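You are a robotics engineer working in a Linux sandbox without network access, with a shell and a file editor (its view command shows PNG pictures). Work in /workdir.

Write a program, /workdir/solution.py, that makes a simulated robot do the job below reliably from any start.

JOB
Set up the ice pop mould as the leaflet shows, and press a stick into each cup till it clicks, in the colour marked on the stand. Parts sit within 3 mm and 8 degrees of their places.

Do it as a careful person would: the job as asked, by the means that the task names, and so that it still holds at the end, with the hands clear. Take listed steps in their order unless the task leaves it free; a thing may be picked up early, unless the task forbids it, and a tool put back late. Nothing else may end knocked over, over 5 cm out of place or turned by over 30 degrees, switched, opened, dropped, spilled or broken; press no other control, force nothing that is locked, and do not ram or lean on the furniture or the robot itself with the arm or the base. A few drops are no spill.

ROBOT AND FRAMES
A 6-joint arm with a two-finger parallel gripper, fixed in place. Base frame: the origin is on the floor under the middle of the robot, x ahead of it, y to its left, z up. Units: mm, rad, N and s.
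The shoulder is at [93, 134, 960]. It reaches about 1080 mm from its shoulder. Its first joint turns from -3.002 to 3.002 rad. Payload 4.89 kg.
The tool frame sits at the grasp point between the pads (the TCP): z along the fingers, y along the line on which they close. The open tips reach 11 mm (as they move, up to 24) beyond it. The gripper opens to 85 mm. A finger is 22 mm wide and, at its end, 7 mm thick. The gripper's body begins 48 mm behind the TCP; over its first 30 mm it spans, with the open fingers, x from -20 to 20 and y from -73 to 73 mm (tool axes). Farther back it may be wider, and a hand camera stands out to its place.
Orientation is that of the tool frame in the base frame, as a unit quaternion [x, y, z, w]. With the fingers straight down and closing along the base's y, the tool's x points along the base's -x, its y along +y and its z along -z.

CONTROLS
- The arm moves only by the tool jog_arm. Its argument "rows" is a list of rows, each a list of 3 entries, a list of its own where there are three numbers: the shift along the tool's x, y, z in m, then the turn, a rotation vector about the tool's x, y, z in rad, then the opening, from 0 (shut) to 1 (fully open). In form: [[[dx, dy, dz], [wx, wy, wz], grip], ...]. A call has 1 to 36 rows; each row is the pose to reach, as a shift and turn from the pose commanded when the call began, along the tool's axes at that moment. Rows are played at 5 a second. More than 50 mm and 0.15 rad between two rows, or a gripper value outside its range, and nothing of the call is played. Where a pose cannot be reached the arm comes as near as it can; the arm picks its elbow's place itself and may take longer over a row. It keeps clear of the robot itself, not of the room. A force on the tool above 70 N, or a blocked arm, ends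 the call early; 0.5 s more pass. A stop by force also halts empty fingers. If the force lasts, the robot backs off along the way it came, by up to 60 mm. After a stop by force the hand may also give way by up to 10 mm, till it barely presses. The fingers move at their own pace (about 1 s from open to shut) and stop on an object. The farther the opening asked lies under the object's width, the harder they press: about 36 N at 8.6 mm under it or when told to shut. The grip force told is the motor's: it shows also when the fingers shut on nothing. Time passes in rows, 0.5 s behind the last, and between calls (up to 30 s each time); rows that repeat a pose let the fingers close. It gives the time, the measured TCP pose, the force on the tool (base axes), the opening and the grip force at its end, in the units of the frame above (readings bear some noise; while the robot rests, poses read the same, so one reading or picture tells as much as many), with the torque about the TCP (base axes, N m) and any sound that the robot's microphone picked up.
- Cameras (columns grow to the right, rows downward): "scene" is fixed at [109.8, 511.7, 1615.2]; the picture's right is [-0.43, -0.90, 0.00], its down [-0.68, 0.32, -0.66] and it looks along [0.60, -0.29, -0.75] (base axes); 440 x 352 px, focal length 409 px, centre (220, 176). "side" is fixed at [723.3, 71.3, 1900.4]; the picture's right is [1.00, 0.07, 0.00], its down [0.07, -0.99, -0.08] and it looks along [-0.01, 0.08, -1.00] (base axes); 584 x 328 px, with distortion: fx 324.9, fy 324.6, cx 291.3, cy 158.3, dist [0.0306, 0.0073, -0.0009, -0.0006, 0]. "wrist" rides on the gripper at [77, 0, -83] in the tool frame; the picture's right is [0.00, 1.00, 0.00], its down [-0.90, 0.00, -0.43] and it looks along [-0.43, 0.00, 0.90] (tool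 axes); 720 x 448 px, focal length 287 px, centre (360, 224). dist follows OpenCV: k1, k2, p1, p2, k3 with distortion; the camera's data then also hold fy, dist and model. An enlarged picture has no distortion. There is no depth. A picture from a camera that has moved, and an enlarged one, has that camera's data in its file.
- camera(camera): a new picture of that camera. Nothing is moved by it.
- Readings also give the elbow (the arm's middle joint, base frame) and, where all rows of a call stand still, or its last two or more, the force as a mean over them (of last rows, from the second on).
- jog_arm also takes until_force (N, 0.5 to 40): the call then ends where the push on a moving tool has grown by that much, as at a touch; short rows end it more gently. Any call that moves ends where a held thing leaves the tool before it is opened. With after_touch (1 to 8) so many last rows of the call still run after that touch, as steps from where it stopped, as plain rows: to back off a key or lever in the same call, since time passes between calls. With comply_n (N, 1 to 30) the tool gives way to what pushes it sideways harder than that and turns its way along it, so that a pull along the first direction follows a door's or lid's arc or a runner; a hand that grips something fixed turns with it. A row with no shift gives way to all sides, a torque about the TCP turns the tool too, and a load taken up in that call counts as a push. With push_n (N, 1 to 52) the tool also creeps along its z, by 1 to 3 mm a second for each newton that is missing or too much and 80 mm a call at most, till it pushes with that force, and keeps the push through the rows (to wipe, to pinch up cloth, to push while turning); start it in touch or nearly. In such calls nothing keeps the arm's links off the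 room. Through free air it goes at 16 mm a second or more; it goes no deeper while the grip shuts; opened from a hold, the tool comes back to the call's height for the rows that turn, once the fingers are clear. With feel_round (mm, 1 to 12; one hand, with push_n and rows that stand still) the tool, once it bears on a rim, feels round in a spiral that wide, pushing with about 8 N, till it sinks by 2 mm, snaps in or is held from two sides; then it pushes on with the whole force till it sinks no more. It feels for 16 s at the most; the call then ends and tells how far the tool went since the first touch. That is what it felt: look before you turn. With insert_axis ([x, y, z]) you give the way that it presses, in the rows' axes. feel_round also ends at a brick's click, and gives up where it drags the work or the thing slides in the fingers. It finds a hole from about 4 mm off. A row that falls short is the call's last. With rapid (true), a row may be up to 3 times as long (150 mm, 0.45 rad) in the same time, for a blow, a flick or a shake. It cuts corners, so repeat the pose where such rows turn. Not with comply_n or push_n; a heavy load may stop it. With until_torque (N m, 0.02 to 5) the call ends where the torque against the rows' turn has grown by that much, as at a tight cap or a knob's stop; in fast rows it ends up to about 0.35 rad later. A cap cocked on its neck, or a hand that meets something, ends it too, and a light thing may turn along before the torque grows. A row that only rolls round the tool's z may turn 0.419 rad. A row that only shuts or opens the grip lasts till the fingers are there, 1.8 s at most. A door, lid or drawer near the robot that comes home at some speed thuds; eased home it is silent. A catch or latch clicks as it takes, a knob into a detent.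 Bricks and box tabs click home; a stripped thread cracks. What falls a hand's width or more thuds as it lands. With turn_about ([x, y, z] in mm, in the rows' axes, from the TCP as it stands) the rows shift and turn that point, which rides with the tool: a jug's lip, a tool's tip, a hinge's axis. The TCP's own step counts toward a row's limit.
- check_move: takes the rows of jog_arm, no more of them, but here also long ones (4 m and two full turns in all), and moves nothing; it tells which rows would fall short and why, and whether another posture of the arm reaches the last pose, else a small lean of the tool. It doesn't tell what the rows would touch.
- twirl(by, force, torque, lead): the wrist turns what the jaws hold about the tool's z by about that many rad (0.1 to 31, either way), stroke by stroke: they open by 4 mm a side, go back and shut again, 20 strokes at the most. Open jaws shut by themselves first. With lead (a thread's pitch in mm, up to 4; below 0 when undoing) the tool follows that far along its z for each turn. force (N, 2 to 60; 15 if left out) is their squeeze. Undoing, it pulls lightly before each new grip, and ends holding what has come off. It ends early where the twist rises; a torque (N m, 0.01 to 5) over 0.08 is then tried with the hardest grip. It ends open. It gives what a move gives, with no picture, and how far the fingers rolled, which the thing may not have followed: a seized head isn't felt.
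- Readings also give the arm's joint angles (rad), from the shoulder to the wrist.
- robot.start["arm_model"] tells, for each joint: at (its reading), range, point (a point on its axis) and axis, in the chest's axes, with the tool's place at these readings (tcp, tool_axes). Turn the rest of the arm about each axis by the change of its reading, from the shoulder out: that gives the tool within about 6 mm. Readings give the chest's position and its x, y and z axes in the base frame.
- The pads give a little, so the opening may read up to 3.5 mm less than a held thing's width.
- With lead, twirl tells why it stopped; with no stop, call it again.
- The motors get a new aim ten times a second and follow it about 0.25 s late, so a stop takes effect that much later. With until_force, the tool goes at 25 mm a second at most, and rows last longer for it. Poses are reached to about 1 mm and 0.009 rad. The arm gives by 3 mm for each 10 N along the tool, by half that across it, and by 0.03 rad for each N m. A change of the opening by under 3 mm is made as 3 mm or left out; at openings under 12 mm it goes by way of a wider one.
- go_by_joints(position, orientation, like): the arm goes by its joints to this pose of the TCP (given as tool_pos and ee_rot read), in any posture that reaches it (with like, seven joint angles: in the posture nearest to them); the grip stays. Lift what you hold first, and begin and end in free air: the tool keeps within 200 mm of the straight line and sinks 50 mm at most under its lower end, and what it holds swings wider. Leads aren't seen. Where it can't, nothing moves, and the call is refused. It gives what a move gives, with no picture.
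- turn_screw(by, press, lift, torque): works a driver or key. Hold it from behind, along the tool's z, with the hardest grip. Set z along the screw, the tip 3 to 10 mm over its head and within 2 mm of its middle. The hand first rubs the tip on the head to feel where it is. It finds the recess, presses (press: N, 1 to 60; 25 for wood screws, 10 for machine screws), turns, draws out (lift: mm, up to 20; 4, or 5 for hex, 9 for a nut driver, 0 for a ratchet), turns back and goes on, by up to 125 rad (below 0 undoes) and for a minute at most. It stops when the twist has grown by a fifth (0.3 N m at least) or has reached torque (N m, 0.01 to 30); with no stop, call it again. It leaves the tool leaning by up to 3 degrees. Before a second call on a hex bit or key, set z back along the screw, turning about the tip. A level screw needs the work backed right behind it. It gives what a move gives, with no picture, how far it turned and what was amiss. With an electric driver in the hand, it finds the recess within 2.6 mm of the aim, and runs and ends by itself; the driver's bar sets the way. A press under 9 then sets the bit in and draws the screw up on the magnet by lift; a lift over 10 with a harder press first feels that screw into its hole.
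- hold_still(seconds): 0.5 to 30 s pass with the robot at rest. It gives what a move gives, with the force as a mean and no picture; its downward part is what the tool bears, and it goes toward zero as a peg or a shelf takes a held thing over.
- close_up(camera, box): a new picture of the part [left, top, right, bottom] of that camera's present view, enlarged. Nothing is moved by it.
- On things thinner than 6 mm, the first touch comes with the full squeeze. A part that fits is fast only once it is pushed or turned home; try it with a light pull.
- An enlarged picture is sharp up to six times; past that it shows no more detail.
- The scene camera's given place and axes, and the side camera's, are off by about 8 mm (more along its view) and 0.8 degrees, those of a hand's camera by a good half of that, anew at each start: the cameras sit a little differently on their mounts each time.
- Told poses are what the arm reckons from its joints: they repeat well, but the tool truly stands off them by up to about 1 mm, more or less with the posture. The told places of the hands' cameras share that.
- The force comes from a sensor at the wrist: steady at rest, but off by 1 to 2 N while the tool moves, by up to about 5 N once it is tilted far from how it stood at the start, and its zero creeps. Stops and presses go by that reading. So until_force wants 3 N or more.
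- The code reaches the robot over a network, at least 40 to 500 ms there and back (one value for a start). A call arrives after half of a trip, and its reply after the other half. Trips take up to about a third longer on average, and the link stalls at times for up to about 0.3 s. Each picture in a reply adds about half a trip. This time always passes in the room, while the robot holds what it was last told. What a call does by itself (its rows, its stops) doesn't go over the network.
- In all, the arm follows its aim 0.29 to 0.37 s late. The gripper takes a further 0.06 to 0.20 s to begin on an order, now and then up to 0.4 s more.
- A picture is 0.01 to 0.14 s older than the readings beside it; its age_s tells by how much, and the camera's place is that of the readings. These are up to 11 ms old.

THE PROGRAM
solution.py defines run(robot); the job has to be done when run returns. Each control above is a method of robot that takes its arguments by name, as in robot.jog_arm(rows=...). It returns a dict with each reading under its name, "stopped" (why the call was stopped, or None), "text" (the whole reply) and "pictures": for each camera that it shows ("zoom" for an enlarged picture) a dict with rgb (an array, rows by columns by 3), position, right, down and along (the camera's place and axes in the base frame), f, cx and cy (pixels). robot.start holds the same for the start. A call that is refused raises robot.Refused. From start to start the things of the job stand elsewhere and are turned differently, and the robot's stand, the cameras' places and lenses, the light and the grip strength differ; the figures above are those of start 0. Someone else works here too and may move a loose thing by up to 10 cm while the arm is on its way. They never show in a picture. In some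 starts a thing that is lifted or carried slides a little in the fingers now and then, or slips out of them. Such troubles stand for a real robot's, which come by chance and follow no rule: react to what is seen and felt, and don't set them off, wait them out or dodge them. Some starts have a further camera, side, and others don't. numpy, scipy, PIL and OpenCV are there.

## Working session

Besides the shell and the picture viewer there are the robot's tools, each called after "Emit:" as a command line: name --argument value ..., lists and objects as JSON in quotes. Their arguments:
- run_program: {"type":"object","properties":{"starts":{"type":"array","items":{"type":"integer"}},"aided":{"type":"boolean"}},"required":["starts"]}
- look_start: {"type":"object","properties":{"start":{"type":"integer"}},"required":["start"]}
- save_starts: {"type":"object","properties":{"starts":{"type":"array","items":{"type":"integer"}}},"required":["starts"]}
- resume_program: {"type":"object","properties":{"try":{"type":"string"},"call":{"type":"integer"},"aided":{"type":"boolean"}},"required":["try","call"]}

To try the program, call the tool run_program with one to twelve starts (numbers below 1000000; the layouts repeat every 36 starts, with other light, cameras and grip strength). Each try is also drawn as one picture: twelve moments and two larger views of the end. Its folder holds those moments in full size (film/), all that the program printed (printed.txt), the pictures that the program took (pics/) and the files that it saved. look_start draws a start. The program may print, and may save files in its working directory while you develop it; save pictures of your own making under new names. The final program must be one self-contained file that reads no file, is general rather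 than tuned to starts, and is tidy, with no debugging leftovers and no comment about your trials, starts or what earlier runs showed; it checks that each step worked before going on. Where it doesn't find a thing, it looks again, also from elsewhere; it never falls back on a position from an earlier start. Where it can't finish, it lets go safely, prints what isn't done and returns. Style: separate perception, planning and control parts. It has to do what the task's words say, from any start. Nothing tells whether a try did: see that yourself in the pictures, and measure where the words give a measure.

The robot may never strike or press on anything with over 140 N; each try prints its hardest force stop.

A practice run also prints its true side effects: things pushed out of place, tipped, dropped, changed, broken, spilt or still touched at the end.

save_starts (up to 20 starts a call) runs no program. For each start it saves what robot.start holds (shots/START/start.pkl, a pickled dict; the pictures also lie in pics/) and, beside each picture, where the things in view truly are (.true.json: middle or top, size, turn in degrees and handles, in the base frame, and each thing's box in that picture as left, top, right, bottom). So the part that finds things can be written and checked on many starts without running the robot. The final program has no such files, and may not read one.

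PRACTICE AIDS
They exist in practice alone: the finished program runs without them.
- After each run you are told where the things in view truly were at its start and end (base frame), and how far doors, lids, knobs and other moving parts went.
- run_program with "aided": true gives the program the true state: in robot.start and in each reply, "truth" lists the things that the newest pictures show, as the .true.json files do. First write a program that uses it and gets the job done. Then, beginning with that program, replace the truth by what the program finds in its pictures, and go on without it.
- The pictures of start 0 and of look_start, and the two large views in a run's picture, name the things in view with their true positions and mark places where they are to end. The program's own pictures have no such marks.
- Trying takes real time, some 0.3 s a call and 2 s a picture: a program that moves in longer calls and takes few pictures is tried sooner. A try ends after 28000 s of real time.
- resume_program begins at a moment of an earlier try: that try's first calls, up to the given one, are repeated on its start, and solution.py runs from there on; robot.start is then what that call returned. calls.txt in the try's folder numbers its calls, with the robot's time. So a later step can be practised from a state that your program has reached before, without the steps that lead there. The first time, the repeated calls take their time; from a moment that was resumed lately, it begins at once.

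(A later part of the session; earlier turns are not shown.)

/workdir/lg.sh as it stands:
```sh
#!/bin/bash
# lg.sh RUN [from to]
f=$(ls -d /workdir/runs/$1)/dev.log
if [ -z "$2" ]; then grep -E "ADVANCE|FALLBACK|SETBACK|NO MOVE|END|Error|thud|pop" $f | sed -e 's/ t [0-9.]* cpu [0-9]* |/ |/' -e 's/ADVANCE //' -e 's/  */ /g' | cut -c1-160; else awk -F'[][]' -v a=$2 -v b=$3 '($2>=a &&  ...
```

Emit:
run_program --starts '[5,6,7,8,10,11,12,13,14,15,19,2]' --aided true

```text
start 5: the program ran to its end; ended at 881 s after 358 calls; force stops 0; side effects: none; picture: runs/024_start5/film.png
truly, at the start (base frame, mm): blue rail middle [584.0, 393.0, 766.0], turned -45.0 degrees; blue rail middle [902.0, 75.0, 766.0], turned -45.0 degrees; mould cup middle [356.0, 424.0, 781.0], turned 108.0 degrees; mould cup middle [457.0, 331.0, 790.0], turned 0.0 degrees; mould cup middle [469.0, 165.0, 781.0], turned -115.0 degrees; mould cup middle [470.0, 400.0, 790.0], turned -45.0 degrees; mould cup middle [444.0, 470.0, 781.0], turned 147.0 degrees; mould cup middle [757.0, 226.0, 790.0], turned -61.0 degrees; red pop stick middle [946.0, 125.0, 763.0], turned 90.0 degrees; yellow pop stick middle [724.0, -76.0, 763.0], turned -140.0 degrees; green pop stick middle [901.0, -135.0, 763.0], turned -109.0 degrees; red pop stick middle [950.0, -84.0, 762.0], turned 35.0 degrees; yellow pop stick middle [813.0, 57.0, 804.0], turned -45.0 degrees; green pop stick middle [780.0, -158.0, 763.0], turned -93.0 degrees; mould stand middle [672.0, 163.0, 794.0], turned -45.0 degrees; mould board middle [696.0, 188.0, 775.0], turned -45.0 degrees
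truly, at the end (base frame, mm): blue rail middle [695.0, 185.0, 828.0], turned -45.0 degrees; blue rail middle [650.0, 140.0, 828.0], turned 135.0 degrees; mould cup middle [651.0, 140.0, 804.0], turned 32.0 degrees; mould cup middle [695.0, 185.0, 804.0], turned 8.0 degrees; mould cup middle [611.0, 179.0, 804.0], turned -95.0 degrees; mould cup middle [733.0, 146.0, 804.0], turned -55.0 degrees; mould cup middle [689.0, 100.0, 804.0], turned 68.0 degrees; mould cup middle [654.0, 225.0, 804.0], turned -137.0 degrees; red pop stick middle [654.0, 226.0, 835.0], turned 135.0 degrees; yellow pop stick middle [651.0, 139.0, 834.0], turned -45.0 degrees; green pop stick middle [690.0, 100.0, 834.0], turned -46.0 degrees; red pop stick middle [610.0, 179.0, 835.0], turned 133.0 degrees; yellow pop stick middle [695.0, 185.0, 834.0], turned -45.0 degrees; green pop stick middle [734.0, 145.0, 834.0], turned -45.0 degrees; mould board middle [697.0, 188.0, 775.0], turned -45.0 degrees; mould stand middle [672.0, 163.0, 794.0], turned -45.0 degrees
front left stick: the move was cut short
The mould is set up.

start 6: the program ran to its end; ended at 1365 s after 506 calls; force stops 0; side effects: none; picture: runs/024_start6/film.png
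truly, at the start (base frame, mm): blue rail middle [690.0, 429.0, 766.0], turned -45.0 degrees; blue rail middle [1008.0, 111.0, 766.0], turned -45.0 degrees; mould cup middle [446.0, 373.0, 781.0], turned 151.0 degrees; mould cup middle [577.0, 441.0, 790.0], turned 7.0 degrees; mould cup middle [660.0, 309.0, 790.0], turned 26.0 degrees; mould cup middle [520.0, 487.0, 781.0], turned -153.0 degrees; mould cup middle [509.0, 274.0, 781.0], turned -141.0 degrees; mould cup middle [893.0, 261.0, 790.0], turned -21.0 degrees; red pop stick middle [926.0, -87.0, 763.0], turned -75.0 degrees; yellow pop stick middle [736.0, 109.0, 760.0], turned 35.0 degrees; green pop stick middle [1027.0, -105.0, 764.0], turned -79.0 degrees; red pop stick middle [1036.0, 181.0, 763.0], turned 171.0 degrees; yellow pop stick middle [919.0, 92.0, 804.0], turned -45.0 degrees; green pop stick middle [860.0, -24.0, 763.0], turned 121.0 degrees; folded orange t-shirt middle [287.0, 658.0, 771.0], turned -44.0 degrees; orange t-shirt middle [557.0, 742.0, 777.0], its own corners (two of the hem, then the upper outer ends) [[501.0, 687.0, 742.0], [545.0, 746.0, 741.0], [658.0, 711.0, 741.0], [461.0, 763.0, 741.0]], the middle of its top edge [626.0, 792.0, 745.0], 19% lying open
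truly, at the end (base frame, mm): blue rail middle [801.0, 220.0, 828.0], turned -45.0 degrees; blue rail middle [756.0, 175.0, 828.0], turned 135.0 degrees; mould cup middle [716.0, 215.0, 804.0], turned -146.0 degrees; mould cup middle [840.0, 181.0, 804.0], turned -28.0 degrees; mould cup middle [762.0, 260.0, 804.0], turned 62.0 degrees; mould cup middle [756.0, 174.0, 804.0], turned 156.0 degrees; mould cup middle [801.0, 220.0, 804.0], turned 162.0 degrees; mould cup middle [796.0, 136.0, 804.0], turned -70.0 degrees; red pop stick middle [762.0, 259.0, 834.0], turned -45.0 degrees; yellow pop stick middle [757.0, 174.0, 834.0], turned -45.0 degrees; green pop stick middle [796.0, 135.0, 833.0], turned 135.0 degrees; red pop stick middle [716.0, 214.0, 835.0], turned -45.0 degrees; yellow pop stick middle [802.0, 220.0, 833.0], turned -45.0 degrees; green pop stick middle [841.0, 180.0, 834.0], turned -45.0 degrees; mould board middle [803.0, 223.0, 775.0], turned -45.0 degrees
front rail: the move was cut short
back left cup: a cup did not come up
back right stick: the move was cut short
The mould is set up.

start 7: the program ran to its end; ended at 975 s after 411 calls; force stops 0; side effects: none; picture: runs/024_start7/film.png
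truly, at the start (base frame, mm): blue rail middle [655.0, 393.0, 766.0], turned -45.0 degrees; blue rail middle [973.0, 75.0, 766.0], turned -45.0 degrees; mould cup middle [503.0, 442.0, 781.0], turned 47.0 degrees; mould cup middle [471.0, 280.0, 781.0], turned 80.0 degrees; mould cup middle [625.0, 115.0, 781.0], turned -179.0 degrees; mould cup middle [406.0, 382.0, 781.0], turned 152.0 degrees; mould cup middle [500.0, 366.0, 790.0], turned 125.0 degrees; mould cup middle [938.0, 218.0, 781.0], turned 2.0 degrees; red pop stick middle [814.0, -81.0, 763.0], turned -52.0 degrees; yellow pop stick middle [753.0, -32.0, 762.0], turned -86.0 degrees; green pop stick middle [1144.0, -37.0, 762.0], turned 104.0 degrees; red pop stick middle [910.0, -155.0, 763.0], turned -76.0 degrees; yellow pop stick middle [884.0, 57.0, 804.0], turned -45.0 degrees; green pop stick middle [930.0, -24.0, 804.0], turned 116.0 degrees
truly, at the end (base frame, mm): blue rail middle [765.0, 185.0, 828.0], turned -45.0 degrees; blue rail middle [719.0, 141.0, 828.0], turned 135.0 degrees; mould cup middle [679.0, 181.0, 804.0], turned -1.0 degrees; mould cup middle [765.0, 185.0, 804.0], turned 53.0 degrees; mould cup middle [726.0, 223.0, 804.0], turned 172.0 degrees; mould cup middle [720.0, 140.0, 804.0], turned 152.0 degrees; mould cup middle [806.0, 146.0, 804.0], turned 59.0 degrees; mould cup middle [758.0, 101.0, 804.0], turned -55.0 degrees; red pop stick middle [726.0, 223.0, 833.0], turned 135.0 degrees; yellow pop stick middle [720.0, 140.0, 833.0], turned -45.0 degrees; green pop stick middle [759.0, 101.0, 834.0], turned 135.0 degrees; red pop stick middle [679.0, 181.0, 833.0], turned 136.0 degrees; yellow pop stick middle [765.0, 186.0, 834.0], turned -45.0 degrees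; green pop stick middle [807.0, 145.0, 833.0], turned 136.0 degrees
front rail: a rail did not come up
front right stick: the move was cut short
The mould is set up.

start 8: the program ran to its end; ended at 1045 s after 378 calls; force stops 0; side effects: none; picture: runs/024_start8/film.png
truly, at the start (base frame, mm): blue rail middle [690.0, 358.0, 766.0], turned -45.0 degrees; blue rail middle [1008.0, 40.0, 766.0], turned -45.0 degrees; mould cup middle [515.0, 247.0, 781.0], turned -65.0 degrees; mould cup middle [473.0, 356.0, 781.0], turned 110.0 degrees; mould cup middle [848.0, 327.0, 781.0], turned 126.0 degrees; mould cup middle [564.0, 389.0, 790.0], turned 145.0 degrees; mould cup middle [626.0, 315.0, 790.0], turned -45.0 degrees; mould cup middle [603.0, 101.0, 781.0], turned -2.0 degrees; red pop stick middle [870.0, -113.0, 763.0], turned 178.0 degrees; yellow pop stick middle [707.0, 50.0, 763.0], turned -75.0 degrees; green pop stick middle [987.0, -93.0, 799.0], turned -89.0 degrees; red pop stick middle [1056.0, -125.0, 763.0], turned -99.0 degrees; yellow pop stick middle [761.0, -48.0, 763.0], turned 166.0 degrees; green pop stick middle [988.0, -199.0, 763.0], turned -112.0 degrees; mould stand middle [778.0, 127.0, 794.0], turned -45.0 degrees; mould board middle [803.0, 152.0, 775.0], turned -45.0 degrees
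truly, at the end (base frame, mm): blue rail middle [801.0, 150.0, 828.0], turned -45.0 degrees; blue rail middle [756.0, 104.0, 828.0], turned 135.0 degrees; mould cup middle [840.0, 110.0, 804.0], turned -26.0 degrees; mould cup middle [755.0, 105.0, 804.0], turned 52.0 degrees; mould cup middle [795.0, 64.0, 804.0], turned 143.0 degrees; mould cup middle [715.0, 144.0, 804.0], turned 143.0 degrees; mould cup middle [800.0, 150.0, 804.0], turned -23.0 degrees; mould cup middle [761.0, 190.0, 804.0], turned 38.0 degrees; red pop stick middle [761.0, 190.0, 834.0], turned 135.0 degrees; yellow pop stick middle [756.0, 105.0, 834.0], turned -45.0 degrees; green pop stick middle [841.0, 110.0, 834.0], turned -45.0 degrees; red pop stick middle [716.0, 144.0, 834.0], turned 135.0 degrees; yellow pop stick middle [801.0, 150.0, 834.0], turned -45.0 degrees; green pop stick middle [794.0, 64.0, 834.0], turned -45.0 degrees; orange t-shirt middle [557.0, 671.0, 777.0], its own corners (two of the hem, then the upper outer ends) [[501.0, 616.0, 742.0], [545.0, 675.0, 741.0], [658.0, 640.0, 741.0], [461.0, 692.0, 741.0]], the middle of its top edge [626.0, 721.0, 745.0], 19% lying open; folded orange t-shirt middle [287.0, 587.0, 771.0], turned -44.0 degrees
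The mould is set up.

start 10: the program ran to its end; ended at 1256 s after 547 calls; force stops 0; side effects: none; picture: runs/024_start10/film.png
truly, at the start (base frame, mm): blue rail middle [655.0, 252.0, 766.0], turned -45.0 degrees; blue rail middle [973.0, -66.0, 766.0], turned -45.0 degrees; mould cup middle [533.0, 339.0, 781.0], turned -151.0 degrees; mould cup middle [460.0, 160.0, 781.0], turned 151.0 degrees; mould cup middle [842.0, 169.0, 781.0], turned -39.0 degrees; mould cup middle [413.0, 231.0, 781.0], turned 148.0 degrees; mould cup middle [560.0, 248.0, 790.0], turned 49.0 degrees; mould cup middle [737.0, 263.0, 781.0], turned 111.0 degrees; red pop stick middle [936.0, -290.0, 763.0], turned 38.0 degrees; yellow pop stick middle [785.0, -159.0, 763.0], turned -58.0 degrees; green pop stick middle [978.0, -234.0, 770.0], turned 125.0 degrees; red pop stick middle [942.0, 69.0, 763.0], turned -16.0 degrees; yellow pop stick middle [859.0, -109.0, 799.0], turned 141.0 degrees; green pop stick middle [854.0, -261.0, 763.0], turned -18.0 degrees; mould stand middle [742.0, 21.0, 794.0], turned -45.0 degrees; mould board middle [767.0, 46.0, 775.0], turned -45.0 degrees
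truly, at the end (base frame, mm): blue rail middle [765.0, 44.0, 828.0], turned -45.0 degrees; blue rail middle [720.0, -2.0, 828.0], turned 135.0 degrees; mould cup middle [681.0, 38.0, 804.0], turned 153.0 degrees; mould cup middle [760.0, -41.0, 804.0], turned -158.0 degrees; mould cup middle [805.0, 5.0, 804.0], turned 2.0 degrees; mould cup middle [721.0, -2.0, 804.0], turned 154.0 degrees; mould cup middle [766.0, 43.0, 804.0], turned 6.0 degrees; mould cup middle [725.0, 83.0, 804.0], turned 83.0 degrees; red pop stick middle [725.0, 83.0, 834.0], turned 136.0 degrees; yellow pop stick middle [721.0, -2.0, 833.0], turned 135.0 degrees; green pop stick middle [760.0, -42.0, 833.0], turned -45.0 degrees; red pop stick middle [395.0, 301.0, 763.0], turned -105.0 degrees; yellow pop stick middle [766.0, 44.0, 833.0], turned 135.0 degrees; green pop stick middle [805.0, 4.0, 834.0], turned -45.0 degrees; mould board middle [767.0, 46.0, 775.0], turned -45.0 degrees; mould stand middle [742.0, 21.0, 794.0], turned -45.0 degrees
Not done: front left stick.

start 11: the program ran to its end; ended at 1073 s after 429 calls; force stops 0; side effects: none; picture: runs/024_start11/film.png
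truly, at the start (base frame, mm): blue rail middle [655.0, 252.0, 766.0], turned -45.0 degrees; blue rail middle [973.0, -66.0, 766.0], turned -45.0 degrees; mould cup middle [514.0, 175.0, 790.0], turned 16.0 degrees; mould cup middle [536.0, 257.0, 790.0], turned -51.0 degrees; mould cup middle [490.0, 77.0, 781.0], turned -104.0 degrees; mould cup middle [435.0, 139.0, 781.0], turned 70.0 degrees; mould cup middle [436.0, 263.0, 781.0], turned 98.0 degrees; mould cup middle [790.0, 136.0, 790.0], turned -9.0 degrees; red pop stick middle [858.0, -264.0, 763.0], turned 155.0 degrees; yellow pop stick middle [787.0, -202.0, 763.0], turned -21.0 degrees; green pop stick middle [925.0, -300.0, 763.0], turned 2.0 degrees; red pop stick middle [993.0, -268.0, 764.0], turned -81.0 degrees; yellow pop stick middle [711.0, -128.0, 763.0], turned 64.0 degrees; green pop stick middle [881.0, -180.0, 804.0], turned -45.0 degrees; orange t-shirt middle [522.0, 565.0, 777.0], its own corners (two of the hem, then the upper outer ends) [[465.0, 510.0, 742.0], [509.0, 569.0, 741.0], [622.0, 534.0, 741.0], [425.0, 586.0, 741.0]], the middle of its top edge [590.0, 615.0, 745.0], 19% lying open
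truly, at the end (base frame, mm): blue rail middle [765.0, 43.0, 828.0], turned -45.0 degrees; blue rail middle [719.0, -1.0, 828.0], turned 135.0 degrees; mould cup middle [765.0, 42.0, 804.0], turned -78.0 degrees; mould cup middle [804.0, 4.0, 804.0], turned -106.0 degrees; mould cup middle [678.0, 38.0, 804.0], turned -12.0 degrees; mould cup middle [759.0, -41.0, 804.0], turned 94.0 degrees; mould cup middle [719.0, -1.0, 804.0], turned 61.0 degrees; mould cup middle [726.0, 84.0, 804.0], turned -8.0 degrees; red pop stick middle [725.0, 84.0, 833.0], turned 135.0 degrees; yellow pop stick middle [765.0, 43.0, 833.0], turned 135.0 degrees; green pop stick middle [759.0, -42.0, 833.0], turned -45.0 degrees; red pop stick middle [678.0, 38.0, 835.0], turned 135.0 degrees; yellow pop stick middle [719.0, -1.0, 833.0], turned -46.0 degrees; green pop stick middle [804.0, 4.0, 834.0], turned -45.0 degrees; mould board middle [767.0, 46.0, 775.0], turned -45.0 degrees; mould stand middle [742.0, 21.0, 794.0], turned -45.0 degrees
The mould is set up.

start 12: the program ran to its end; ended at 1160 s after 462 calls; force stops 0; side effects: none; picture: runs/024_start12/film.png
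truly, at the start (base frame, mm): blue rail middle [690.0, 287.0, 766.0], turned -45.0 degrees; blue rail middle [1008.0, -31.0, 766.0], turned -45.0 degrees; mould cup middle [544.0, 175.0, 781.0], turned -22.0 degrees; mould cup middle [441.0, 253.0, 781.0], turned 154.0 degrees; mould cup middle [593.0, 40.0, 781.0], turned -99.0 degrees; mould cup middle [564.0, 253.0, 790.0], turned -41.0 degrees; mould cup middle [528.0, 332.0, 781.0], turned 150.0 degrees; mould cup middle [910.0, 183.0, 781.0], turned 38.0 degrees; red pop stick middle [861.0, -164.0, 763.0], turned -28.0 degrees; yellow pop stick middle [724.0, -70.0, 763.0], turned -137.0 degrees; green pop stick middle [1100.0, -233.0, 763.0], turned -161.0 degrees; red pop stick middle [1011.0, -141.0, 804.0], turned -45.0 degrees; yellow pop stick middle [766.0, -127.0, 763.0], turned 105.0 degrees; green pop stick middle [1101.0, -154.0, 763.0], turned 59.0 degrees; mould stand middle [778.0, 57.0, 794.0], turned -45.0 degrees
truly, at the end (base frame, mm): blue rail middle [801.0, 79.0, 828.0], turned -45.0 degrees; blue rail middle [755.0, 33.0, 828.0], turned -45.0 degrees; mould cup middle [801.0, 78.0, 804.0], turned 16.0 degrees; mould cup middle [756.0, 33.0, 804.0], turned 139.0 degrees; mould cup middle [762.0, 119.0, 804.0], turned -66.0 degrees; mould cup middle [840.0, 38.0, 804.0], turned 14.0 degrees; mould cup middle [716.0, 73.0, 804.0], turned 98.0 degrees; mould cup middle [796.0, -6.0, 804.0], turned 6.0 degrees; red pop stick middle [715.0, 74.0, 833.0], turned 135.0 degrees; yellow pop stick middle [801.0, 79.0, 833.0], turned 134.0 degrees; green pop stick middle [841.0, 37.0, 834.0], turned -45.0 degrees; red pop stick middle [762.0, 118.0, 833.0], turned -45.0 degrees; yellow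 pop stick middle [757.0, 32.0, 834.0], turned -45.0 degrees; green pop stick middle [796.0, -7.0, 834.0], turned -48.0 degrees; mould board middle [803.0, 81.0, 775.0], turned -45.0 degrees; purple tea towel middle [1282.0, -156.0, 767.0], its own corners [[1323.0, -159.0, 741.0], [1354.0, -254.0, 741.0], [1365.0, -122.0, 741.0], [1189.0, -88.0, 742.0]], 17% lying open
The mould is set up.

start 13: the program ran to its end; ended at 779 s after 289 calls; force stops 0; side effects: mould rail on the floor; picture: runs/024_start13/film.png
truly, at the start (base frame, mm): blue rail middle [619.0, 287.0, 766.0], turned -45.0 degrees; blue rail middle [938.0, -31.0, 766.0], turned -45.0 degrees; mould cup middle [478.0, 359.0, 781.0], turned 82.0 degrees; mould cup middle [390.0, 240.0, 781.0], turned -15.0 degrees; mould cup middle [513.0, 82.0, 781.0], turned -17.0 degrees; mould cup middle [426.0, 139.0, 781.0], turned 48.0 degrees; mould cup middle [517.0, 293.0, 790.0], turned -17.0 degrees; mould cup middle [699.0, 338.0, 781.0], turned 2.0 degrees; red pop stick middle [988.0, -184.0, 763.0], turned -144.0 degrees; yellow pop stick middle [813.0, -44.0, 804.0], turned 63.0 degrees; green pop stick middle [833.0, -264.0, 763.0], turned -46.0 degrees; red pop stick middle [786.0, -224.0, 763.0], turned 77.0 degrees; yellow pop stick middle [614.0, 5.0, 763.0], turned 117.0 degrees; green pop stick middle [827.0, -164.0, 804.0], turned 166.0 degrees; mould stand middle [707.0, 57.0, 794.0], turned -45.0 degrees
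truly, at the end (base frame, mm): blue rail middle [730.0, 79.0, 828.0], turned -45.0 degrees; blue rail middle [399.0, -207.0, 5.0], turned -111.0 degrees; mould cup middle [478.0, 359.0, 781.0], turned 82.0 degrees; mould cup middle [390.0, 240.0, 781.0], turned -15.0 degrees; mould cup middle [730.0, 78.0, 804.0], turned 18.0 degrees; mould cup middle [426.0, 139.0, 781.0], turned 48.0 degrees; mould cup middle [769.0, 39.0, 804.0], turned -18.0 degrees; mould cup middle [690.0, 117.0, 804.0], turned 20.0 degrees; red pop stick middle [988.0, -184.0, 763.0], turned -144.0 degrees; yellow pop stick middle [730.0, 78.0, 834.0], turned 135.0 degrees; green pop stick middle [833.0, -264.0, 763.0], turned -46.0 degrees; red pop stick middle [690.0, 116.0, 833.0], turned -45.0 degrees; yellow pop stick middle [603.0, 4.0, 763.0], turned 84.0 degrees; green pop stick middle [770.0, 39.0, 834.0], turned 135.0 degrees; mould board middle [732.0, 81.0, 775.0], turned -45.0 degrees; mould stand middle [707.0, 57.0, 794.0], turned -45.0 degrees
front rail: the move was cut short
front rail: no way is found to bring a part there
Not done: front rail, front left cup, front middle cup, front right cup, front left stick, front middle stick, front right stick.

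start 14: the program ran to its end; ended at 1041 s after 428 calls; force stops 0; side effects: none; picture: runs/024_start14/film.png
truly, at the start (base frame, mm): blue rail middle [725.0, 393.0, 766.0], turned -45.0 degrees; blue rail middle [1044.0, 75.0, 766.0], turned -45.0 degrees; mould cup middle [501.0, 320.0, 756.0], turned -55.0 degrees; mould cup middle [664.0, 363.0, 790.0], turned -42.0 degrees; mould cup middle [665.0, 115.0, 781.0], turned 139.0 degrees; mould cup middle [555.0, 479.0, 781.0], turned -85.0 degrees; mould cup middle [527.0, 414.0, 781.0], turned 59.0 degrees; mould cup middle [944.0, 267.0, 781.0], turned -49.0 degrees; red pop stick middle [976.0, -12.0, 799.0], turned 170.0 degrees; yellow pop stick middle [906.0, 8.0, 804.0], turned -45.0 degrees; green pop stick middle [1084.0, -88.0, 763.0], turned -140.0 degrees; red pop stick middle [980.0, -163.0, 763.0], turned 167.0 degrees; yellow pop stick middle [761.0, 20.0, 763.0], turned 150.0 degrees; green pop stick middle [876.0, -74.0, 763.0], turned 83.0 degrees; folded orange t-shirt middle [322.0, 622.0, 771.0], turned -44.0 degrees; folded orange t-shirt middle [319.0, 623.0, 750.0], turned -46.0 degrees
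truly, at the end (base frame, mm): blue rail middle [836.0, 186.0, 828.0], turned -45.0 degrees; blue rail middle [791.0, 139.0, 828.0], turned -45.0 degrees; mould cup middle [831.0, 101.0, 804.0], turned 67.0 degrees; mould cup middle [836.0, 186.0, 804.0], turned -54.0 degrees; mould cup middle [796.0, 226.0, 804.0], turned 174.0 degrees; mould cup middle [750.0, 178.0, 804.0], turned -117.0 degrees; mould cup middle [875.0, 146.0, 804.0], turned -108.0 degrees; mould cup middle [791.0, 140.0, 804.0], turned -113.0 degrees; red pop stick middle [797.0, 226.0, 833.0], turned 135.0 degrees; yellow pop stick middle [837.0, 185.0, 834.0], turned -45.0 degrees; green pop stick middle [874.0, 146.0, 835.0], turned 135.0 degrees; red pop stick middle [750.0, 178.0, 833.0], turned 135.0 degrees; yellow pop stick middle [791.0, 140.0, 834.0], turned 135.0 degrees; green pop stick middle [830.0, 101.0, 834.0], turned -45.0 degrees
The mould is set up.

start 15: the program ran to its end; ended at 1035 s after 452 calls; force stops 0; side effects: none; picture: runs/024_start15/film.png
truly, at the start (base frame, mm): blue rail middle [619.0, 358.0, 766.0], turned -45.0 degrees; blue rail middle [938.0, 40.0, 766.0], turned -45.0 degrees; mould cup middle [368.0, 291.0, 781.0], turned 155.0 degrees; mould cup middle [452.0, 216.0, 781.0], turned -31.0 degrees; mould cup middle [796.0, 291.0, 781.0], turned 177.0 degrees; mould cup middle [397.0, 364.0, 756.0], turned -145.0 degrees; mould cup middle [503.0, 455.0, 781.0], turned -50.0 degrees; mould cup middle [846.0, 207.0, 781.0], turned 81.0 degrees; red pop stick middle [983.0, -122.0, 762.0], turned -130.0 degrees; yellow pop stick middle [673.0, -15.0, 763.0], turned 54.0 degrees; green pop stick middle [843.0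, -189.0, 763.0], turned -129.0 degrees; red pop stick middle [940.0, -71.0, 804.0], turned -45.0 degrees; yellow pop stick middle [849.0, 21.0, 804.0], turned -45.0 degrees; green pop stick middle [941.0, -174.0, 759.0], turned -3.0 degrees
truly, at the end (base frame, mm): blue rail middle [730.0, 150.0, 828.0], turned -45.0 degrees; blue rail middle [685.0, 106.0, 828.0], turned 135.0 degrees; mould cup middle [769.0, 110.0, 804.0], turned 98.0 degrees; mould cup middle [730.0, 151.0, 804.0], turned -82.0 degrees; mould cup middle [691.0, 189.0, 804.0], turned 155.0 degrees; mould cup middle [724.0, 67.0, 804.0], turned 53.0 degrees; mould cup middle [645.0, 146.0, 804.0], turned -41.0 degrees; mould cup middle [686.0, 106.0, 804.0], turned 100.0 degrees; red pop stick middle [645.0, 147.0, 833.0], turned -45.0 degrees; yellow pop stick middle [686.0, 105.0, 834.0], turned -45.0 degrees; green pop stick middle [769.0, 110.0, 834.0], turned -44.0 degrees; red pop stick middle [692.0, 189.0, 833.0], turned -44.0 degrees; yellow pop stick middle [730.0, 151.0, 860.0], turned -136.0 degrees; green pop stick middle [723.0, 67.0, 833.0], turned -45.0 degrees; mould stand middle [707.0, 127.0, 794.0], turned -45.0 degrees; orange t-shirt middle [486.0, 671.0, 777.0], its own corners (two of the hem, then the upper outer ends) [[430.0, 616.0, 742.0], [474.0, 675.0, 741.0], [587.0, 640.0, 741.0], [390.0, 692.0, 741.0]], the middle of its top edge [555.0, 721.0, 745.0], 19% lying open
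The mould is set up.

start 19: the program ran to its end; ended at 1208 s after 499 calls; force stops 0; side effects: none; picture: runs/024_start19/film.png
truly, at the start (base frame, mm): blue rail middle [725.0, 393.0, 766.0], turned -45.0 degrees; blue rail middle [1044.0, 75.0, 766.0], turned -45.0 degrees; mould cup middle [491.0, 407.0, 781.0], turned 64.0 degrees; mould cup middle [553.0, 232.0, 781.0], turned -25.0 degrees; mould cup middle [698.0, 262.0, 790.0], turned 155.0 degrees; mould cup middle [519.0, 303.0, 756.0], turned -51.0 degrees; mould cup middle [593.0, 369.0, 790.0], turned 134.0 degrees; mould cup middle [677.0, 139.0, 781.0], turned -147.0 degrees; red pop stick middle [1101.0, 115.0, 763.0], turned 110.0 degrees; yellow pop stick middle [836.0, -23.0, 763.0], turned 112.0 degrees; green pop stick middle [986.0, -167.0, 763.0], turned 39.0 degrees; red pop stick middle [911.0, -109.0, 763.0], turned 154.0 degrees; yellow pop stick middle [752.0, 47.0, 763.0], turned 29.0 degrees; green pop stick middle [1065.0, -57.0, 804.0], turned -106.0 degrees; mould stand middle [813.0, 163.0, 794.0], turned -45.0 degrees
truly, at the end (base frame, mm): blue rail middle [836.0, 186.0, 828.0], turned -45.0 degrees; blue rail middle [791.0, 140.0, 828.0], turned -45.0 degrees; mould cup middle [752.0, 179.0, 804.0], turned 34.0 degrees; mould cup middle [792.0, 140.0, 804.0], turned 4.0 degrees; mould cup middle [797.0, 225.0, 804.0], turned 158.0 degrees; mould cup middle [832.0, 100.0, 804.0], turned 49.0 degrees; mould cup middle [876.0, 145.0, 804.0], turned 64.0 degrees; mould cup middle [838.0, 186.0, 804.0], turned -46.0 degrees; red pop stick middle [797.0, 225.0, 834.0], turned -44.0 degrees; yellow pop stick middle [838.0, 185.0, 833.0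], turned -45.0 degrees; green pop stick middle [833.0, 100.0, 833.0], turned -45.0 degrees; red pop stick middle [752.0, 179.0, 833.0], turned 135.0 degrees; yellow pop stick middle [792.0, 140.0, 834.0], turned -45.0 degrees; green pop stick middle [877.0, 145.0, 834.0], turned -45.0 degrees; mould board middle [838.0, 188.0, 775.0], turned -45.0 degrees; purple tea towel middle [1317.0, -50.0, 767.0], its own corners [[1358.0, -53.0, 741.0], [1390.0, -147.0, 741.0], [1400.0, -16.0, 741.0], [1224.0, 18.0, 742.0]], 17% lying open
front left stick: the move was cut short
The mould is set up.

start 2: the program ran to its end; ended at 1293 s after 516 calls; force stops 0; side effects: none; picture: runs/024_start2/film.png
truly, at the start (base frame, mm): blue rail middle [725.0, 322.0, 766.0], turned -45.0 degrees; blue rail middle [1044.0, 4.0, 766.0], turned -45.0 degrees; mould cup middle [538.0, 358.0, 756.0], turned -126.0 degrees; mould cup middle [489.0, 303.0, 781.0], turned -40.0 degrees; mould cup middle [694.0, 62.0, 781.0], turned -129.0 degrees; mould cup middle [562.0, 197.0, 781.0], turned -152.0 degrees; mould cup middle [661.0, 279.0, 790.0], turned -45.0 degrees; mould cup middle [892.0, 257.0, 781.0], turned 26.0 degrees; red pop stick middle [1017.0, -235.0, 763.0], turned 171.0 degrees; yellow pop stick middle [740.0, -5.0, 763.0], turned 104.0 degrees; green pop stick middle [1122.0, 51.0, 763.0], turned -2.0 degrees; red pop stick middle [1076.0, -159.0, 763.0], turned 54.0 degrees; yellow pop stick middle [955.0, -14.0, 804.0], turned -45.0 degrees; green pop stick middle [953.0, -163.0, 763.0], turned 145.0 degrees; mould stand middle [813.0, 92.0, 794.0], turned -45.0 degrees
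truly, at the end (base frame, mm): blue rail middle [836.0, 115.0, 828.0], turned -45.0 degrees; blue rail middle [791.0, 69.0, 828.0], turned 135.0 degrees; mould cup middle [829.0, 30.0, 804.0], turned 81.0 degrees; mould cup middle [875.0, 74.0, 804.0], turned 18.0 degrees; mould cup middle [796.0, 155.0, 804.0], turned -92.0 degrees; mould cup middle [790.0, 68.0, 804.0], turned -126.0 degrees; mould cup middle [836.0, 115.0, 804.0], turned -58.0 degrees; mould cup middle [751.0, 108.0, 804.0], turned 115.0 degrees; red pop stick middle [795.0, 155.0, 833.0], turned 134.0 degrees; yellow pop stick middle [790.0, 68.0, 834.0], turned -45.0 degrees; green pop stick middle [875.0, 74.0, 833.0], turned 135.0 degrees; red pop stick middle [751.0, 108.0, 833.0], turned -45.0 degrees; yellow pop stick middle [837.0, 114.0, 834.0], turned -45.0 degrees; green pop stick middle [829.0, 30.0, 834.0], turned 135.0 degrees
back rail: a stick did not come up
back right cup: the move was cut short
back right stick: the move was cut short
The mould is set up.
```

```bash
cd /workdir; for s in 5 6 7 13 19 2; do echo == $s; grep -B3 "SETBACK.*\(cut short\|come up\)" runs/024_start$s/dev.log | grep -E "jog|SETBACK" | sed -e 's/ t [0-9.]* / /' -e 's/  */ /g' | tail -8| cut -c1-200; done; ./lg.sh 024_start15 | tail -16
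```

```text
== 5
[255] jog 7 {'until_force': 10.0} [398.7 46.7 66.7] F [ 0. -0.4 -0.6] op 11.9 ff 44.7 
[257] jog 36 {} [-412.4 -33.9 139.4] F [-0.4 0.3 0.1] op 0.0 ff 36.1 heard: thud / stopped in row 34: the held thing left the tool
[257] SETBACK the move was cut short
== 6
[51] SETBACK the move was cut short
[97] jog 6 {'until_force': 5.0} [-160.9 -4.7 104.7] F [ 0.4 -0.5 0.5] op 53.1 ff 0.0 
[98] jog 3 {} [-161. -4.8 104.9] F [ 0.4 -0.2 0.5] op 38.4 ff 18.7 
[99] jog 7 {'until_force': 10.0} [-161.1 -5. 144.5] F [ 0.1 0.1 -0.1] op 35.7 ff 0.2 stopped in row 6: the held thing left the tool
[99] SETBACK a cup did not come up
[288] jog 7 {'until_force': 10.0} [ 226.7 -108.7 82.8] F [-1.4 -0.8 -0.5] op 3.3 ff 27.7 
[290] jog 23 {} [ 128.7 -103.2 139.5] F [-1.3 -0.6 0.1] op 0.0 ff 27.1 stopped in row 6: the held thing left the tool
[290] SETBACK the move was cut short
== 7
[64] jog 6 {'until_force': 5.0} [218.3 102.2 43.8] F [0.5 0.2 0.1] op 58.0 ff 0.0 
[65] jog 3 {} [218.2 102.4 44.2] F [0.2 0.1 0.5] op 45.3 ff 37.4 
[66] jog 7 {'until_force': 10.0} [218.2 102.5 83.7] F [ 1.1 0.6 -0.3] op 36.3 ff 0.1 stopped in row 6: the held thing left the tool
[66] SETBACK a rail did not come up
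[331] jog 7 {'until_force': 10.0} [-64.7 181.9 67.7] F [ 0.8 -1.6 -1.5] op 23.9 ff 43.2 
[333] jog 17 {} [-446.1 11.4 107.5] F [ 0.4 -1.6 -0.7] op 0.0 ff 34.2 stopped in row 13: the held thing left the tool
[333] SETBACK the move was cut short
== 13
[48] jog 7 {'until_force': 10.0} [224.7 103.1 84.1] F [-0.1 0. -0.6] op 44.5 ff 42.9 
[50] jog 32 {} [ 46.4 -4.9 170.2] F [ 0.6 -0.1 0. ] op 37.6 ff 0.1 stopped in row 24: the held thing left the tool
[50] SETBACK the move was cut short
== 19
[326] jog 7 {'until_force': 10.0} [ 223. -136.1 66.2] F [ 3.3 -0.1 2.1] op 11.9 ff 42.8 
[328] jog 31 {} [ 177. -119.7 209. ] F [ 3.7 -0.6 2.3] op 0.0 ff 34.2 heard: thud / stopped in row 9: the held thing left the tool
[328] SETBACK the move was cut short
== 2
[49] jog 7 {'until_force': 10.0} [220. 205.9 84.4] F [-0.1 -1.7 -0.5] op 0.0 ff 24.9 stopped in row 5: the held thing left the tool
[49] SETBACK a stick did not come up
[161] jog 7 {'until_force': 10.0} [-253. -102.2 135.7] F [ 0.5 0.4 -1.1] op 38.7 ff 17.0 
[163] jog 17 {} [-110.1 -41. 260.2] F [ 0.6 -0.3 -0.7] op 35.6 ff 0.1 heard: thud / stopped in row 9: the held thing left the tool
[163] SETBACK the move was cut short
[311] jog 7 {'until_force': 10.0} [-263. 199.6 65.7] F [ 1.3 -0.2 -1.6] op 12.0 ff 30.1 
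[313] jog 32 {} [-88. 99. 259.3] F [ 1.5 -1.1 -0.6] op 0.0 ff 25.1 stopped in row 19: the held thing left the tool
[313] SETBACK the move was cut short
[216] SETBACK the stick lies otherwise than it seemed
[216] back middle stick | stick yellow [30.6 3.1 93.4] yaw -128.6 tilt 3.8 head -160 -> ToSeat cost 1.6+0.6 w 12/26 slant 7 lean 11/7
[235] back middle stick | stick yellow [ 1.9 34.9 104.5] yaw -178.9 tilt 1.6 head -63 -> ToSeat in place cost 0.4+0.5 w 12/26 slant 0 lean 2/0
[250] back middle stick | stick yellow [ 0.6 34.2 105.5] yaw -91.8 tilt 1.7 head 158 -> ToSeat in place cost 0.3+0.6 w 12/26 slant 0 lean 2/0
[265] back middle stick | stick yellow [ 0.1 32.6 105.5] yaw -43.2 tilt 0.7 head 55 -> ToSeat in place cost 0.3+0.6 w 12/26 slant 0 lean 1/0
[275] back middle stick | stick yellow [ 0.2 32.9 106.4] yaw 88.4 tilt 3.1 head 13 -> ToSeat in place cost 0.3+0.6 w 12/26 slant 0 lean 3/0
[285] back right stick | stick green [ 322.4 -138.4 19.8] yaw 69.1 tilt 106.6 head -84 -> ToSeat cost 2.9+2.7 w 15/40 slant 45 lean 62/45
[305] front left stick | stick red [365.5 9.5 19.9] yaw -103.9 tilt 106.8 head -123 -> ToParking stem cost 3.9+0.7 w 5/24 slant 90 lean 22/17
[321] front left stick | stick red [-39.4 225.7 18.2] yaw -154.8 tilt 106.8 head -151 -> ToSeat loosely cost 5.6+2.8 w 12/40 slant 75 lean 32/75
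[339] front left stick | stick red [-54.5 -31.1 116.3] yaw -60.0 tilt 1.0 head -50 -> ToSeat in place cost 0.0+1.1 w 12/26 slant 0 lean 1/0
[352] front middle stick | stick yellow [ 74.8 -114. 20.8] yaw -88.8 tilt 107.1 head 99 -> ToParking cost 1.8+0.6 w 16/40 slant 120 lean 19/13
[368] front middle stick | stick yellow [-442.5 26.5 20.9] yaw 89.6 tilt 101.7 head -117 -> ToSeat cost 2.7+1.6 w 14/40 slant 45 lean 57/45
[386] front right stick | stick green [367.8 -42.7 20.1] yaw 24.8 tilt 87.8 head 157 -> ToParking stem cost 2.8+0.6 w 6/24 slant 90 lean 15/17
[404] front right stick | stick green [-79.3 225.7 18.1] yaw -153.3 tilt 106.9 head -150 -> ToSeat loosely cost 3.6+2.4 w 12/40 slant 68 lean 39/67
[420] front right stick | stick green [ 57.6 -30.4 111.5] yaw -61.2 tilt 1.8 head -56 -> ToSeat in place cost 0.1+1.1 w 12/26 slant 0 lean 2/0
[452] END cpu 168
```

```bash
cd /workdir && ./lg.sh 024_start10 | tail -24; ./lg.sh 024_start13 30 70 | grep -v "jog 3"
```

```text
[139] front right cup | cup white [-298.5 -101.6 -0.1] yaw -81.2 tilt 0.1 head 64 -> ToSeat cost 0.4+2.1 w 39/54 slant 0 lean 0/0
[176] back left stick | stick red [117.1 181.2 20.1] yaw 24.2 tilt 106.9 head 29 -> ToParking cost 0.8+0.6 w 12/40 slant 112 lean 6/6
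[193] back left stick | stick red [358.3 -71.7 20.3] yaw 143.3 tilt 105.8 head 82 -> ToParking stem cost 3.0+1.1 w 7/24 slant 120 lean 14/13
[209] back left stick | stick red [-400. 104.5 17.1] yaw -119.5 tilt 106.7 head -119 -> ToSeat cost 3.7+3.2 w 12/40 slant 75 lean 32/75
[227] back middle stick | stick yellow [174.5 -9.8 72.2] yaw -171.6 tilt 1.1 head -124 -> ToSeat cost 0.4+0.5 w 12/26 slant 0 lean 1/0
[244] back right stick | stick green [ 288.6 -115.7 19.9] yaw -149.2 tilt 107.0 head 27 -> ToParking stem cost 2.8+0.8 w 6/24 slant 105 lean 15/2
[261] back right stick | stick green [-79. 224.6 18.1] yaw 30.5 tilt 107.0 head -150 -> ToSeat loosely cost 3.3+2.4 w 12/40 slant 67 lean 39/67
[277] back right stick | stick green [ 56. 32.6 104.8] yaw 104.0 tilt 0.9 head 80 -> ToSeat in place cost 0.4+0.6 w 12/26 slant 0 lean 1/0
[287] front left stick | stick red [-440. -54.6 17.8] yaw -59.7 tilt 107.5 head -61 -> ToParking cost 0.2+0.5 w 12/40 slant 97 lean 10/10
[303] front left stick | stick red [-439.7 -55.2 18.1] yaw -58.5 tilt 106.6 head -60 -> ToParking cost 0.1+0.5 w 12/40 slant 97 lean 9/10
[319] front left stick | stick red [-439.5 -54.5 18.1] yaw -58.5 tilt 106.5 head -60 -> ToParking cost 0.1+0.5 w 12/40 slant 97 lean 9/10
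[335] front left stick | stick red [-439.7 -55.4 18. ] yaw -60.5 tilt 106.5 head -60 -> ToParking cost 0.1+0.5 w 12/40 slant 97 lean 9/10
[351] front left stick | stick red [-440.3 -54.8 18.2] yaw -59.0 tilt 106.5 head -60 -> ToParking cost 0.1+0.5 w 12/40 slant 97 lean 9/10
[367] front left stick | stick red [-439.1 -54.7 18.2] yaw -58.8 tilt 106.4 head -61 -> ToParking cost 0.1+0.5 w 12/40 slant 97 lean 9/10
[383] front left stick | stick red [-440.4 -55.3 18.3] yaw -58.6 tilt 106.5 head -60 -> ToParking cost 0.1+0.5 w 12/40 slant 97 lean 9/10
[399] front left stick | stick red [-439.6 -55.3 18.2] yaw -59.9 tilt 106.4 head -60 -> ToParking cost 0.1+0.5 w 12/40 slant 97 lean 9/10
[415] front left stick | stick red [-439.7 -54.7 18.3] yaw -58.9 tilt 106.5 head -60 -> ToParking cost 0.1+0.5 w 12/40 slant 97 lean 9/10
[431] front left stick | stick red [-439.6 -54.5 18.2] yaw -57.2 tilt 106.3 head -60 -> ToParking cost 0.1+0.5 w 12/40 slant 97 lean 9/10
[447] front middle stick | stick yellow [168.7 -99.7 20. ] yaw -10.2 tilt 107.5 head -13 -> ToSeat cost 7.3+4.4 w 17/24 slant 75 lean 36/75
[466] front middle stick | stick yellow [ 0.8 -31.4 107.8] yaw 179.1 tilt 0.2 head -165 -> ToSeat in place cost 0.3+0.5 w 12/26 slant 0 lean 0/0
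[478] front right stick | stick green [334.4 -13.8 29.7] yaw 24.3 tilt 94.1 head -177 -> ToParking stem cost 3.5+0.8 w 7/24 slant 82 lean 32/25
[494] front right stick | stick green [-39.5 225.2 17.7] yaw 32.7 tilt 107.0 head -150 -> ToSeat loosely cost 3.5+2.9 w 12/40 slant 75 lean 32/75
[512] front right stick | stick green [ 56.7 -31.5 118.4] yaw 104.4 tilt 0.9 head -71 -> ToSeat in place cost 0.1+1.1 w 12/26 slant 0 lean 1/0
[547] END cpu 194
[30] jog 6 { 5.0} [-225.6 101.6 40.3] F [-0.3 0. 0.2] op 58.4 ff 0.1 
[32] jog 7 { 10.0} [-225.8 101. 79.4] F [ 0. 0.1 -0.6] op 43.9 ff 42.1 
[33] confirm True rail blue [-225.7 100.8 64.9] yaw 0.1 tilt 0.5 head 73 moved [-0. -0.1 -0.8 -0.3 0.2 -0.3] edges 0.93/171 share 0.98/0.82
[35] confirm True rail blue [ 0.2 31.9 113.9] yaw 0.2 tilt 0.3 head 14 moved [-0. 0. -0. -0.1 0. -0. ] edges 0.93/171 share 0.98/0.82
[35] mould True [ 0.3 -1.1 9.2] yaw 0.20
[35] follow [0.1 0. 8.7]
[35] hover: tool [ 0.3 32. 102.3] part [ 0.2 32. 87.7] lean 0 grip [-0.1 0.1 14.6] slant 0.3 off [-0.1 -0. 0.2 0.1 0.2 0.2]
[37] jog 8 { 5.0} [ -0. 32.5 102.6] F [0.3 0.6 0.1] op 43.9 ff 42.9 stopped in row 8: force
[39] jog 8 { 10.0} [ 0.6 31.4 152.8] F [ 0.3 -0.1 0.3] op 52.8 ff 0.0 
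[40] confirm True rail blue [ 0.2 32.2 88.5] yaw -0.2 tilt 0.2 head 135 moved [-0. 0.2 0.3 -0.2 -0.2 -0.2] edges 0.95/208 share 0.98/1.00
[40] SEATED back rail
[40] mould True [ 0.4 -0.1 9.8] yaw -0.07
[40] follow [ 0.3 -0. 9.2]
[41] ADVANCE front rail cpu 43 | rail blue [224.9 101.4 26.1] yaw 0.0 tilt 0.1 head 152 -> ToSeat cost 3.8+2.7 w 44/58 slant 4 lean 4/0
[44] confirm True rail blue [225.1 101.5 26.4] yaw 0.0 tilt 0.0 head 128 moved [0.1 0.1 0.3 0. 0.1 0. ] edges 0.95/238 share 0.98/1.00
[46] jog 6 { 5.0} [224.4 102.7 44.5] F [ 0.4 -0.2 0.4] op 57.6 ff 0.1 
[48] jog 7 { 10.0} [224.7 103.1 84.1] F [-0.1 0. -0.6] op 44.5 ff 42.9 
[49] confirm True rail blue [225.5 101.8 65.5] yaw 0.0 tilt 2.5 head 92 moved [ 0.1 -0.2 -0.5 1.5 -0.1 0.3] edges 0.93/181 share 0.98/0.82
[50] SETBACK the move was cut short
```

```bash
cd /workdir && ./lg.sh 024_start15 192 284 | grep -v "jog 3 \|follow\|mould" | cut -c1-165
```

```text
[194] confirm True stick yellow [175.1 25.8 76.7] yaw -2.9 tilt 1.0 head -132 moved [-0.2 0.3 -0.3 -0.4 -0.6 -3. ] edges 0.84/88 share 0.98/0.76
[196] jog 6 { 5.0} [175.4 26.3 107.1] F [ 0.1 -0.6 0.8] op 25.5 ff 0.0 
[198] jog 9 { 10.0} [175.4 26.2 177.1] F [-0.4 -1.1 -0.4] op 12.0 ff 34.2 
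[199] confirm True stick yellow [174.6 26.8 146.8] yaw -2.8 tilt 1.1 head -97 moved [-0.6 0.2 0.2 -0.2 0.5 -0.2] edges 0.83/81 share 0.93/0.79
[201] confirm True stick yellow [ 2.5 32.4 180.3] yaw 0.6 tilt 33.9 head 177 moved [ 1.1 -0.2 3.3 -1.7 -33.9 0.2] edges 0.76/52 share 0.99/0.76
[203] confirm True stick yellow [ 3.2 31.3 190.1] yaw -45.1 tilt 4.1 head -50 moved [ 1.7 0.1 -5.1 0.3 4.2 -0. ] edges 0.85/60 share 0.98/0.69
[205] confirm True stick yellow [ 2.7 32.8 181.8] yaw -45.3 tilt 3.6 head -51 moved [ 0.2 0.7 -4.6 0.5 3.8 -0.1] edges 0.78/47 share 0.96/0.62
[207] confirm True stick yellow [ -0.3 34.7 183. ] yaw -45.5 tilt 1.3 head 131 moved [-2.6 -0.1 -3.8 0. -1.5 -0.2] edges 0.85/67 share 0.98/0.69
[207] hover: FALLBACK ToSeat tool [ 8.6 23.7 151.8] part [ 1. 32.8 114.2] lean 27 grip [-6.8 0.3 38.8] slant 27.4 off [-1.5 -0.3 -4. 0.2 1.3 -0.3]
[209] jog 17 { 5.0} [ 9.4 24. 176.2] F [-0.1 -1.6 0.1] op 12.0 ff 33.8 stopped in row 13: force
[210] jog 8 { 18.0} [ 9.7 23.6 174.7] F [ 0.3 -1.3 0.9] op 12.0 ff 33.7 stopped in row 5: force
[212] jog 8 { 10.0} [ 24.7 7.2 218.7] F [-0.2 -1.1 -1.2] op 20.8 ff 0.1 
[213] confirm True stick yellow [ 30.1 8.4 118.8] yaw 93.8 tilt 14.6 head 147 moved [ 37.8 3.5 -18.9 -16.1 -10.2 138.9] edges 0.89/74 share 0.90/0.81
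[213] ADVANCE back middle stick cpu 95 | stick yellow [ 30.1 8.4 118.8] yaw 93.8 tilt 14.6 head 147 -> ToSeat cost 0.2+1.2 w 12/26 slant 0 lean 15/0
[216] confirm True stick yellow [30.6 3.1 93.4] yaw -128.6 tilt 3.8 head -160 moved [ -1.4 5.1 -25.4 -8.2 -14.1 135.6] edges 0.78/94 share 0.99/1.00
[216] SETBACK the stick lies otherwise than it seemed
[216] ADVANCE back middle stick cpu 100 | stick yellow [30.6 3.1 93.4] yaw -128.6 tilt 3.8 head -160 -> ToSeat cost 1.6+0.6 w 12/26 slant 7 lean 11/7
[219] confirm True stick yellow [30.9 3.7 93. ] yaw -133.2 tilt 2.5 head 160 moved [-0.7 -0.2 -0.4 0.4 -2.5 -4.5] edges 0.67/83 share 0.91/0.83
[221] jog 6 { 5.0} [ 28.9 3.1 131.2] F [-0.1 -0.2 0.8] op 25.5 ff 0.1 
[223] jog 9 { 10.0} [ 28.6 2.9 201.8] F [-0.4 -0.1 0.1] op 10.0 ff 34.2 
[224] confirm True stick yellow [ 30.5 3.6 163.3] yaw -133.4 tilt 2.3 head 160 moved [ 0. -0.1 0.1 0.1 0.1 -0.2] edges 0.46/104 share 0.83/0.71
[226] confirm True stick yellow [ 1.4 33.8 178. ] yaw 179.8 tilt 0.3 head -107 moved [ 0.6 -0.2 1. -0.4 0.5 -0.2] edges 0.48/107 share 0.66/0.74
[226] hover: tool [ 0.1 33.1 142.6] part [ 0.8 33.1 105.4] lean 9 grip [ 5.2 0.3 36.9] slant 9.2 off [ 0.6 -0.5 0.6 0.3 0.1 -0.2]
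[228] jog 17 { 5.0} [ 0.4 32.9 143.4] F [-0.8 -0.1 1.8] op 10.0 ff 34.0 stopped in row 17: force
[229] jog 6 { 12.2} [ 0.4 33. 143.3] F [-0.4 -0.3 2.2] op 10.0 ff 33.6 stopped in row 6: force
[230] jog 9 { 21.8} [ 0.2 33.2 143.2] F [-0.6 0. 2.4] op 10.0 ff 33.8 stopped in row 9: force
[231] jog 11 { 31.6} [ 0.5 33.1 140.9] F [-0.4 -0.1 4.8] op 9.5 ff 34.3 stopped in row 11: force
[232] jog 12 { 37.2} [ 0.6 33.4 140.8] F [-0.6 -0.1 4.9] op 9.5 ff 34.1 stopped in row 12: force
[234] jog 8 { 10.0} [ -7.5 33.2 188.8] F [-1. 0.4 0.5] op 18.5 ff 0.0 
[235] confirm True stick yellow [ 1.9 34.9 104.5] yaw -178.9 tilt 1.6 head -63 moved [-1.1 -1.8 1.2 -1.4 -0.6 1.1] edges 0.70/91 share 0.93/0.67
[235] ADVANCE back middle stick cpu 107 | stick yellow [ 1.9 34.9 104.5] yaw -178.9 tilt 1.6 head -63 -> ToSeat in place cost 0.4+0.5 w 12/26 slant 0 lean 2/0
[238] confirm True stick yellow [ 0.5 34.9 105.7] yaw 176.9 tilt 1.9 head 117 moved [ 1.4 -0. 1.1 3.1 1.6 -4.2] edges 0.72/94 share 0.93/0.74
[240] jog 6 { 5.0} [ 0.9 35.2 143.7] F [-0. -0.8 0.5] op 26.5 ff 0.0 
[243] jog 6 { 10.2} [ 1.4 33.4 145.1] F [-0.2 -0.8 1.3] op 2.8 ff 28.8 stopped in row 6: force
[244] jog 9 { 22.7} [ 1.6 32.2 145. ] F [ 0.6 -0.4 3.2] op 2.8 ff 28.5 stopped in row 9: force
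[245] jog 11 { 30.8} [ 1.2 32.5 140.1] F [-1.5 -1.1 26.8] op 3.2 ff 28.7 
[246] jog 5 { 15.2} [ 1.4 32.7 139.9] F [-2.8 -1.6 34.8] op 3.2 ff 29.1 
[248] jog 8 { 10.0} [ 1.3 33. 139.9] F [-0.1 -0.6 1.1] op 12.0 ff 0.0 stopped in row 2: force
[249] confirm True stick yellow [ 0.6 34.2 105.5] yaw -91.8 tilt 1.7 head 158 moved [ 0.6 -1.1 4.1 1.3 0.8 88. ] edges 0.81/36 share 0.84/0.19
[250] ADVANCE back middle stick cpu 111 | stick yellow [ 0.6 34.2 105.5] yaw -91.8 tilt 1.7 head 158 -> ToSeat in place cost 0.3+0.6 w 12/26 slant 0 lean 2/0
[253] confirm True stick yellow [ 0.3 34.2 106. ] yaw -95.1 tilt 1.6 head 58 moved [-0.1 -0.2 0.5 -2.4 -0.8 -3.4] edges 0.70/94 share 0.99/0.74
[255] jog 6 { 5.0} [ 0.9 35.2 143.9] F [-0.1 0.3 0. ] op 26.0 ff 0.1 
[258] jog 6 { 11.6} [ 0.7 34.1 144.2] F [-0.5 -0.2 0.5] op 10.0 ff 33.8 stopped in row 6: force
[259] jog 9 { 23.5} [ 0.1 34.2 144.1] F [-0.3 -0.4 3. ] op 10.0 ff 33.9 stopped in row 9: force
[260] jog 11 { 31.0} [ 0.7 34.1 139.4] F [-0.1 -0.6 4. ] op 10.0 ff 33.9 stopped in row 11: force
[261] jog 11 { 38.0} [ 0.5 34.4 139.3] F [-4. -5.4 36.8] op 10.0 ff 34.0 
[263] jog 8 { 10.0} [ 0.4 34.5 139.2] F [-0.6 0.7 2.1] op 18.8 ff 0.0 stopped in row 2: force
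[264] confirm True stick yellow [ 0.1 32.6 105.5] yaw -43.2 tilt 0.7 head 55 moved [ 0.5 1.9 4.8 0.2 -1. 136.8] edges 0.62/38 share 0.53/0.43
[265] ADVANCE back middle stick cpu 117 | stick yellow [ 0.1 32.6 105.5] yaw -43.2 tilt 0.7 head 55 -> ToSeat in place cost 0.3+0.6 w 12/26 slant 0 lean 1/0
[268] confirm True stick yellow [ -0.2 32.5 105.7] yaw -46.9 tilt 2.3 head -124 moved [-0.2 -0.2 0.2 2.9 0.6 -3.8] edges 0.66/98 share 0.90/0.71
[270] jog 6 { 5.0} [ -0.1 31.5 144.3] F [-0.1 0. 0.5] op 26.0 ff 0.0 
[274] jog 8 { 10.0} [ 0. 36.8 194.7] F [-0.4 -0.4 -0.5] op 12.0 ff 0.1 
[275] confirm True stick yellow [ 0.2 32.9 106.4] yaw 88.4 tilt 3.1 head 13 moved [-0.7 -0.1 0.7 1.8 2.9 88.4] edges 0.65/83 share 0.84/0.76
[275] ADVANCE back middle stick cpu 122 | stick yellow [ 0.2 32.9 106.4] yaw 88.4 tilt 3.1 head 13 -> ToSeat in place cost 0.3+0.6 w 12/26 slant 0 lean 3/0
[278] confirm True stick yellow [ -0.1 32.6 106.8] yaw 92.6 tilt 2.4 head 71 moved [-0.3 0.3 0.4 -2.3 1.6 4.1] edges 0.73/88 share 0.99/0.76
[280] jog 6 { 5.0} [ 0.8 33.4 144.5] F [-0.3 -1. 0.4] op 26.0 ff 0.0 
[284] jog 8 { 10.0} [ 1.1 33.9 195.2] F [-0.6 -0.4 -0.4] op 18.8 ff 0.0 
```

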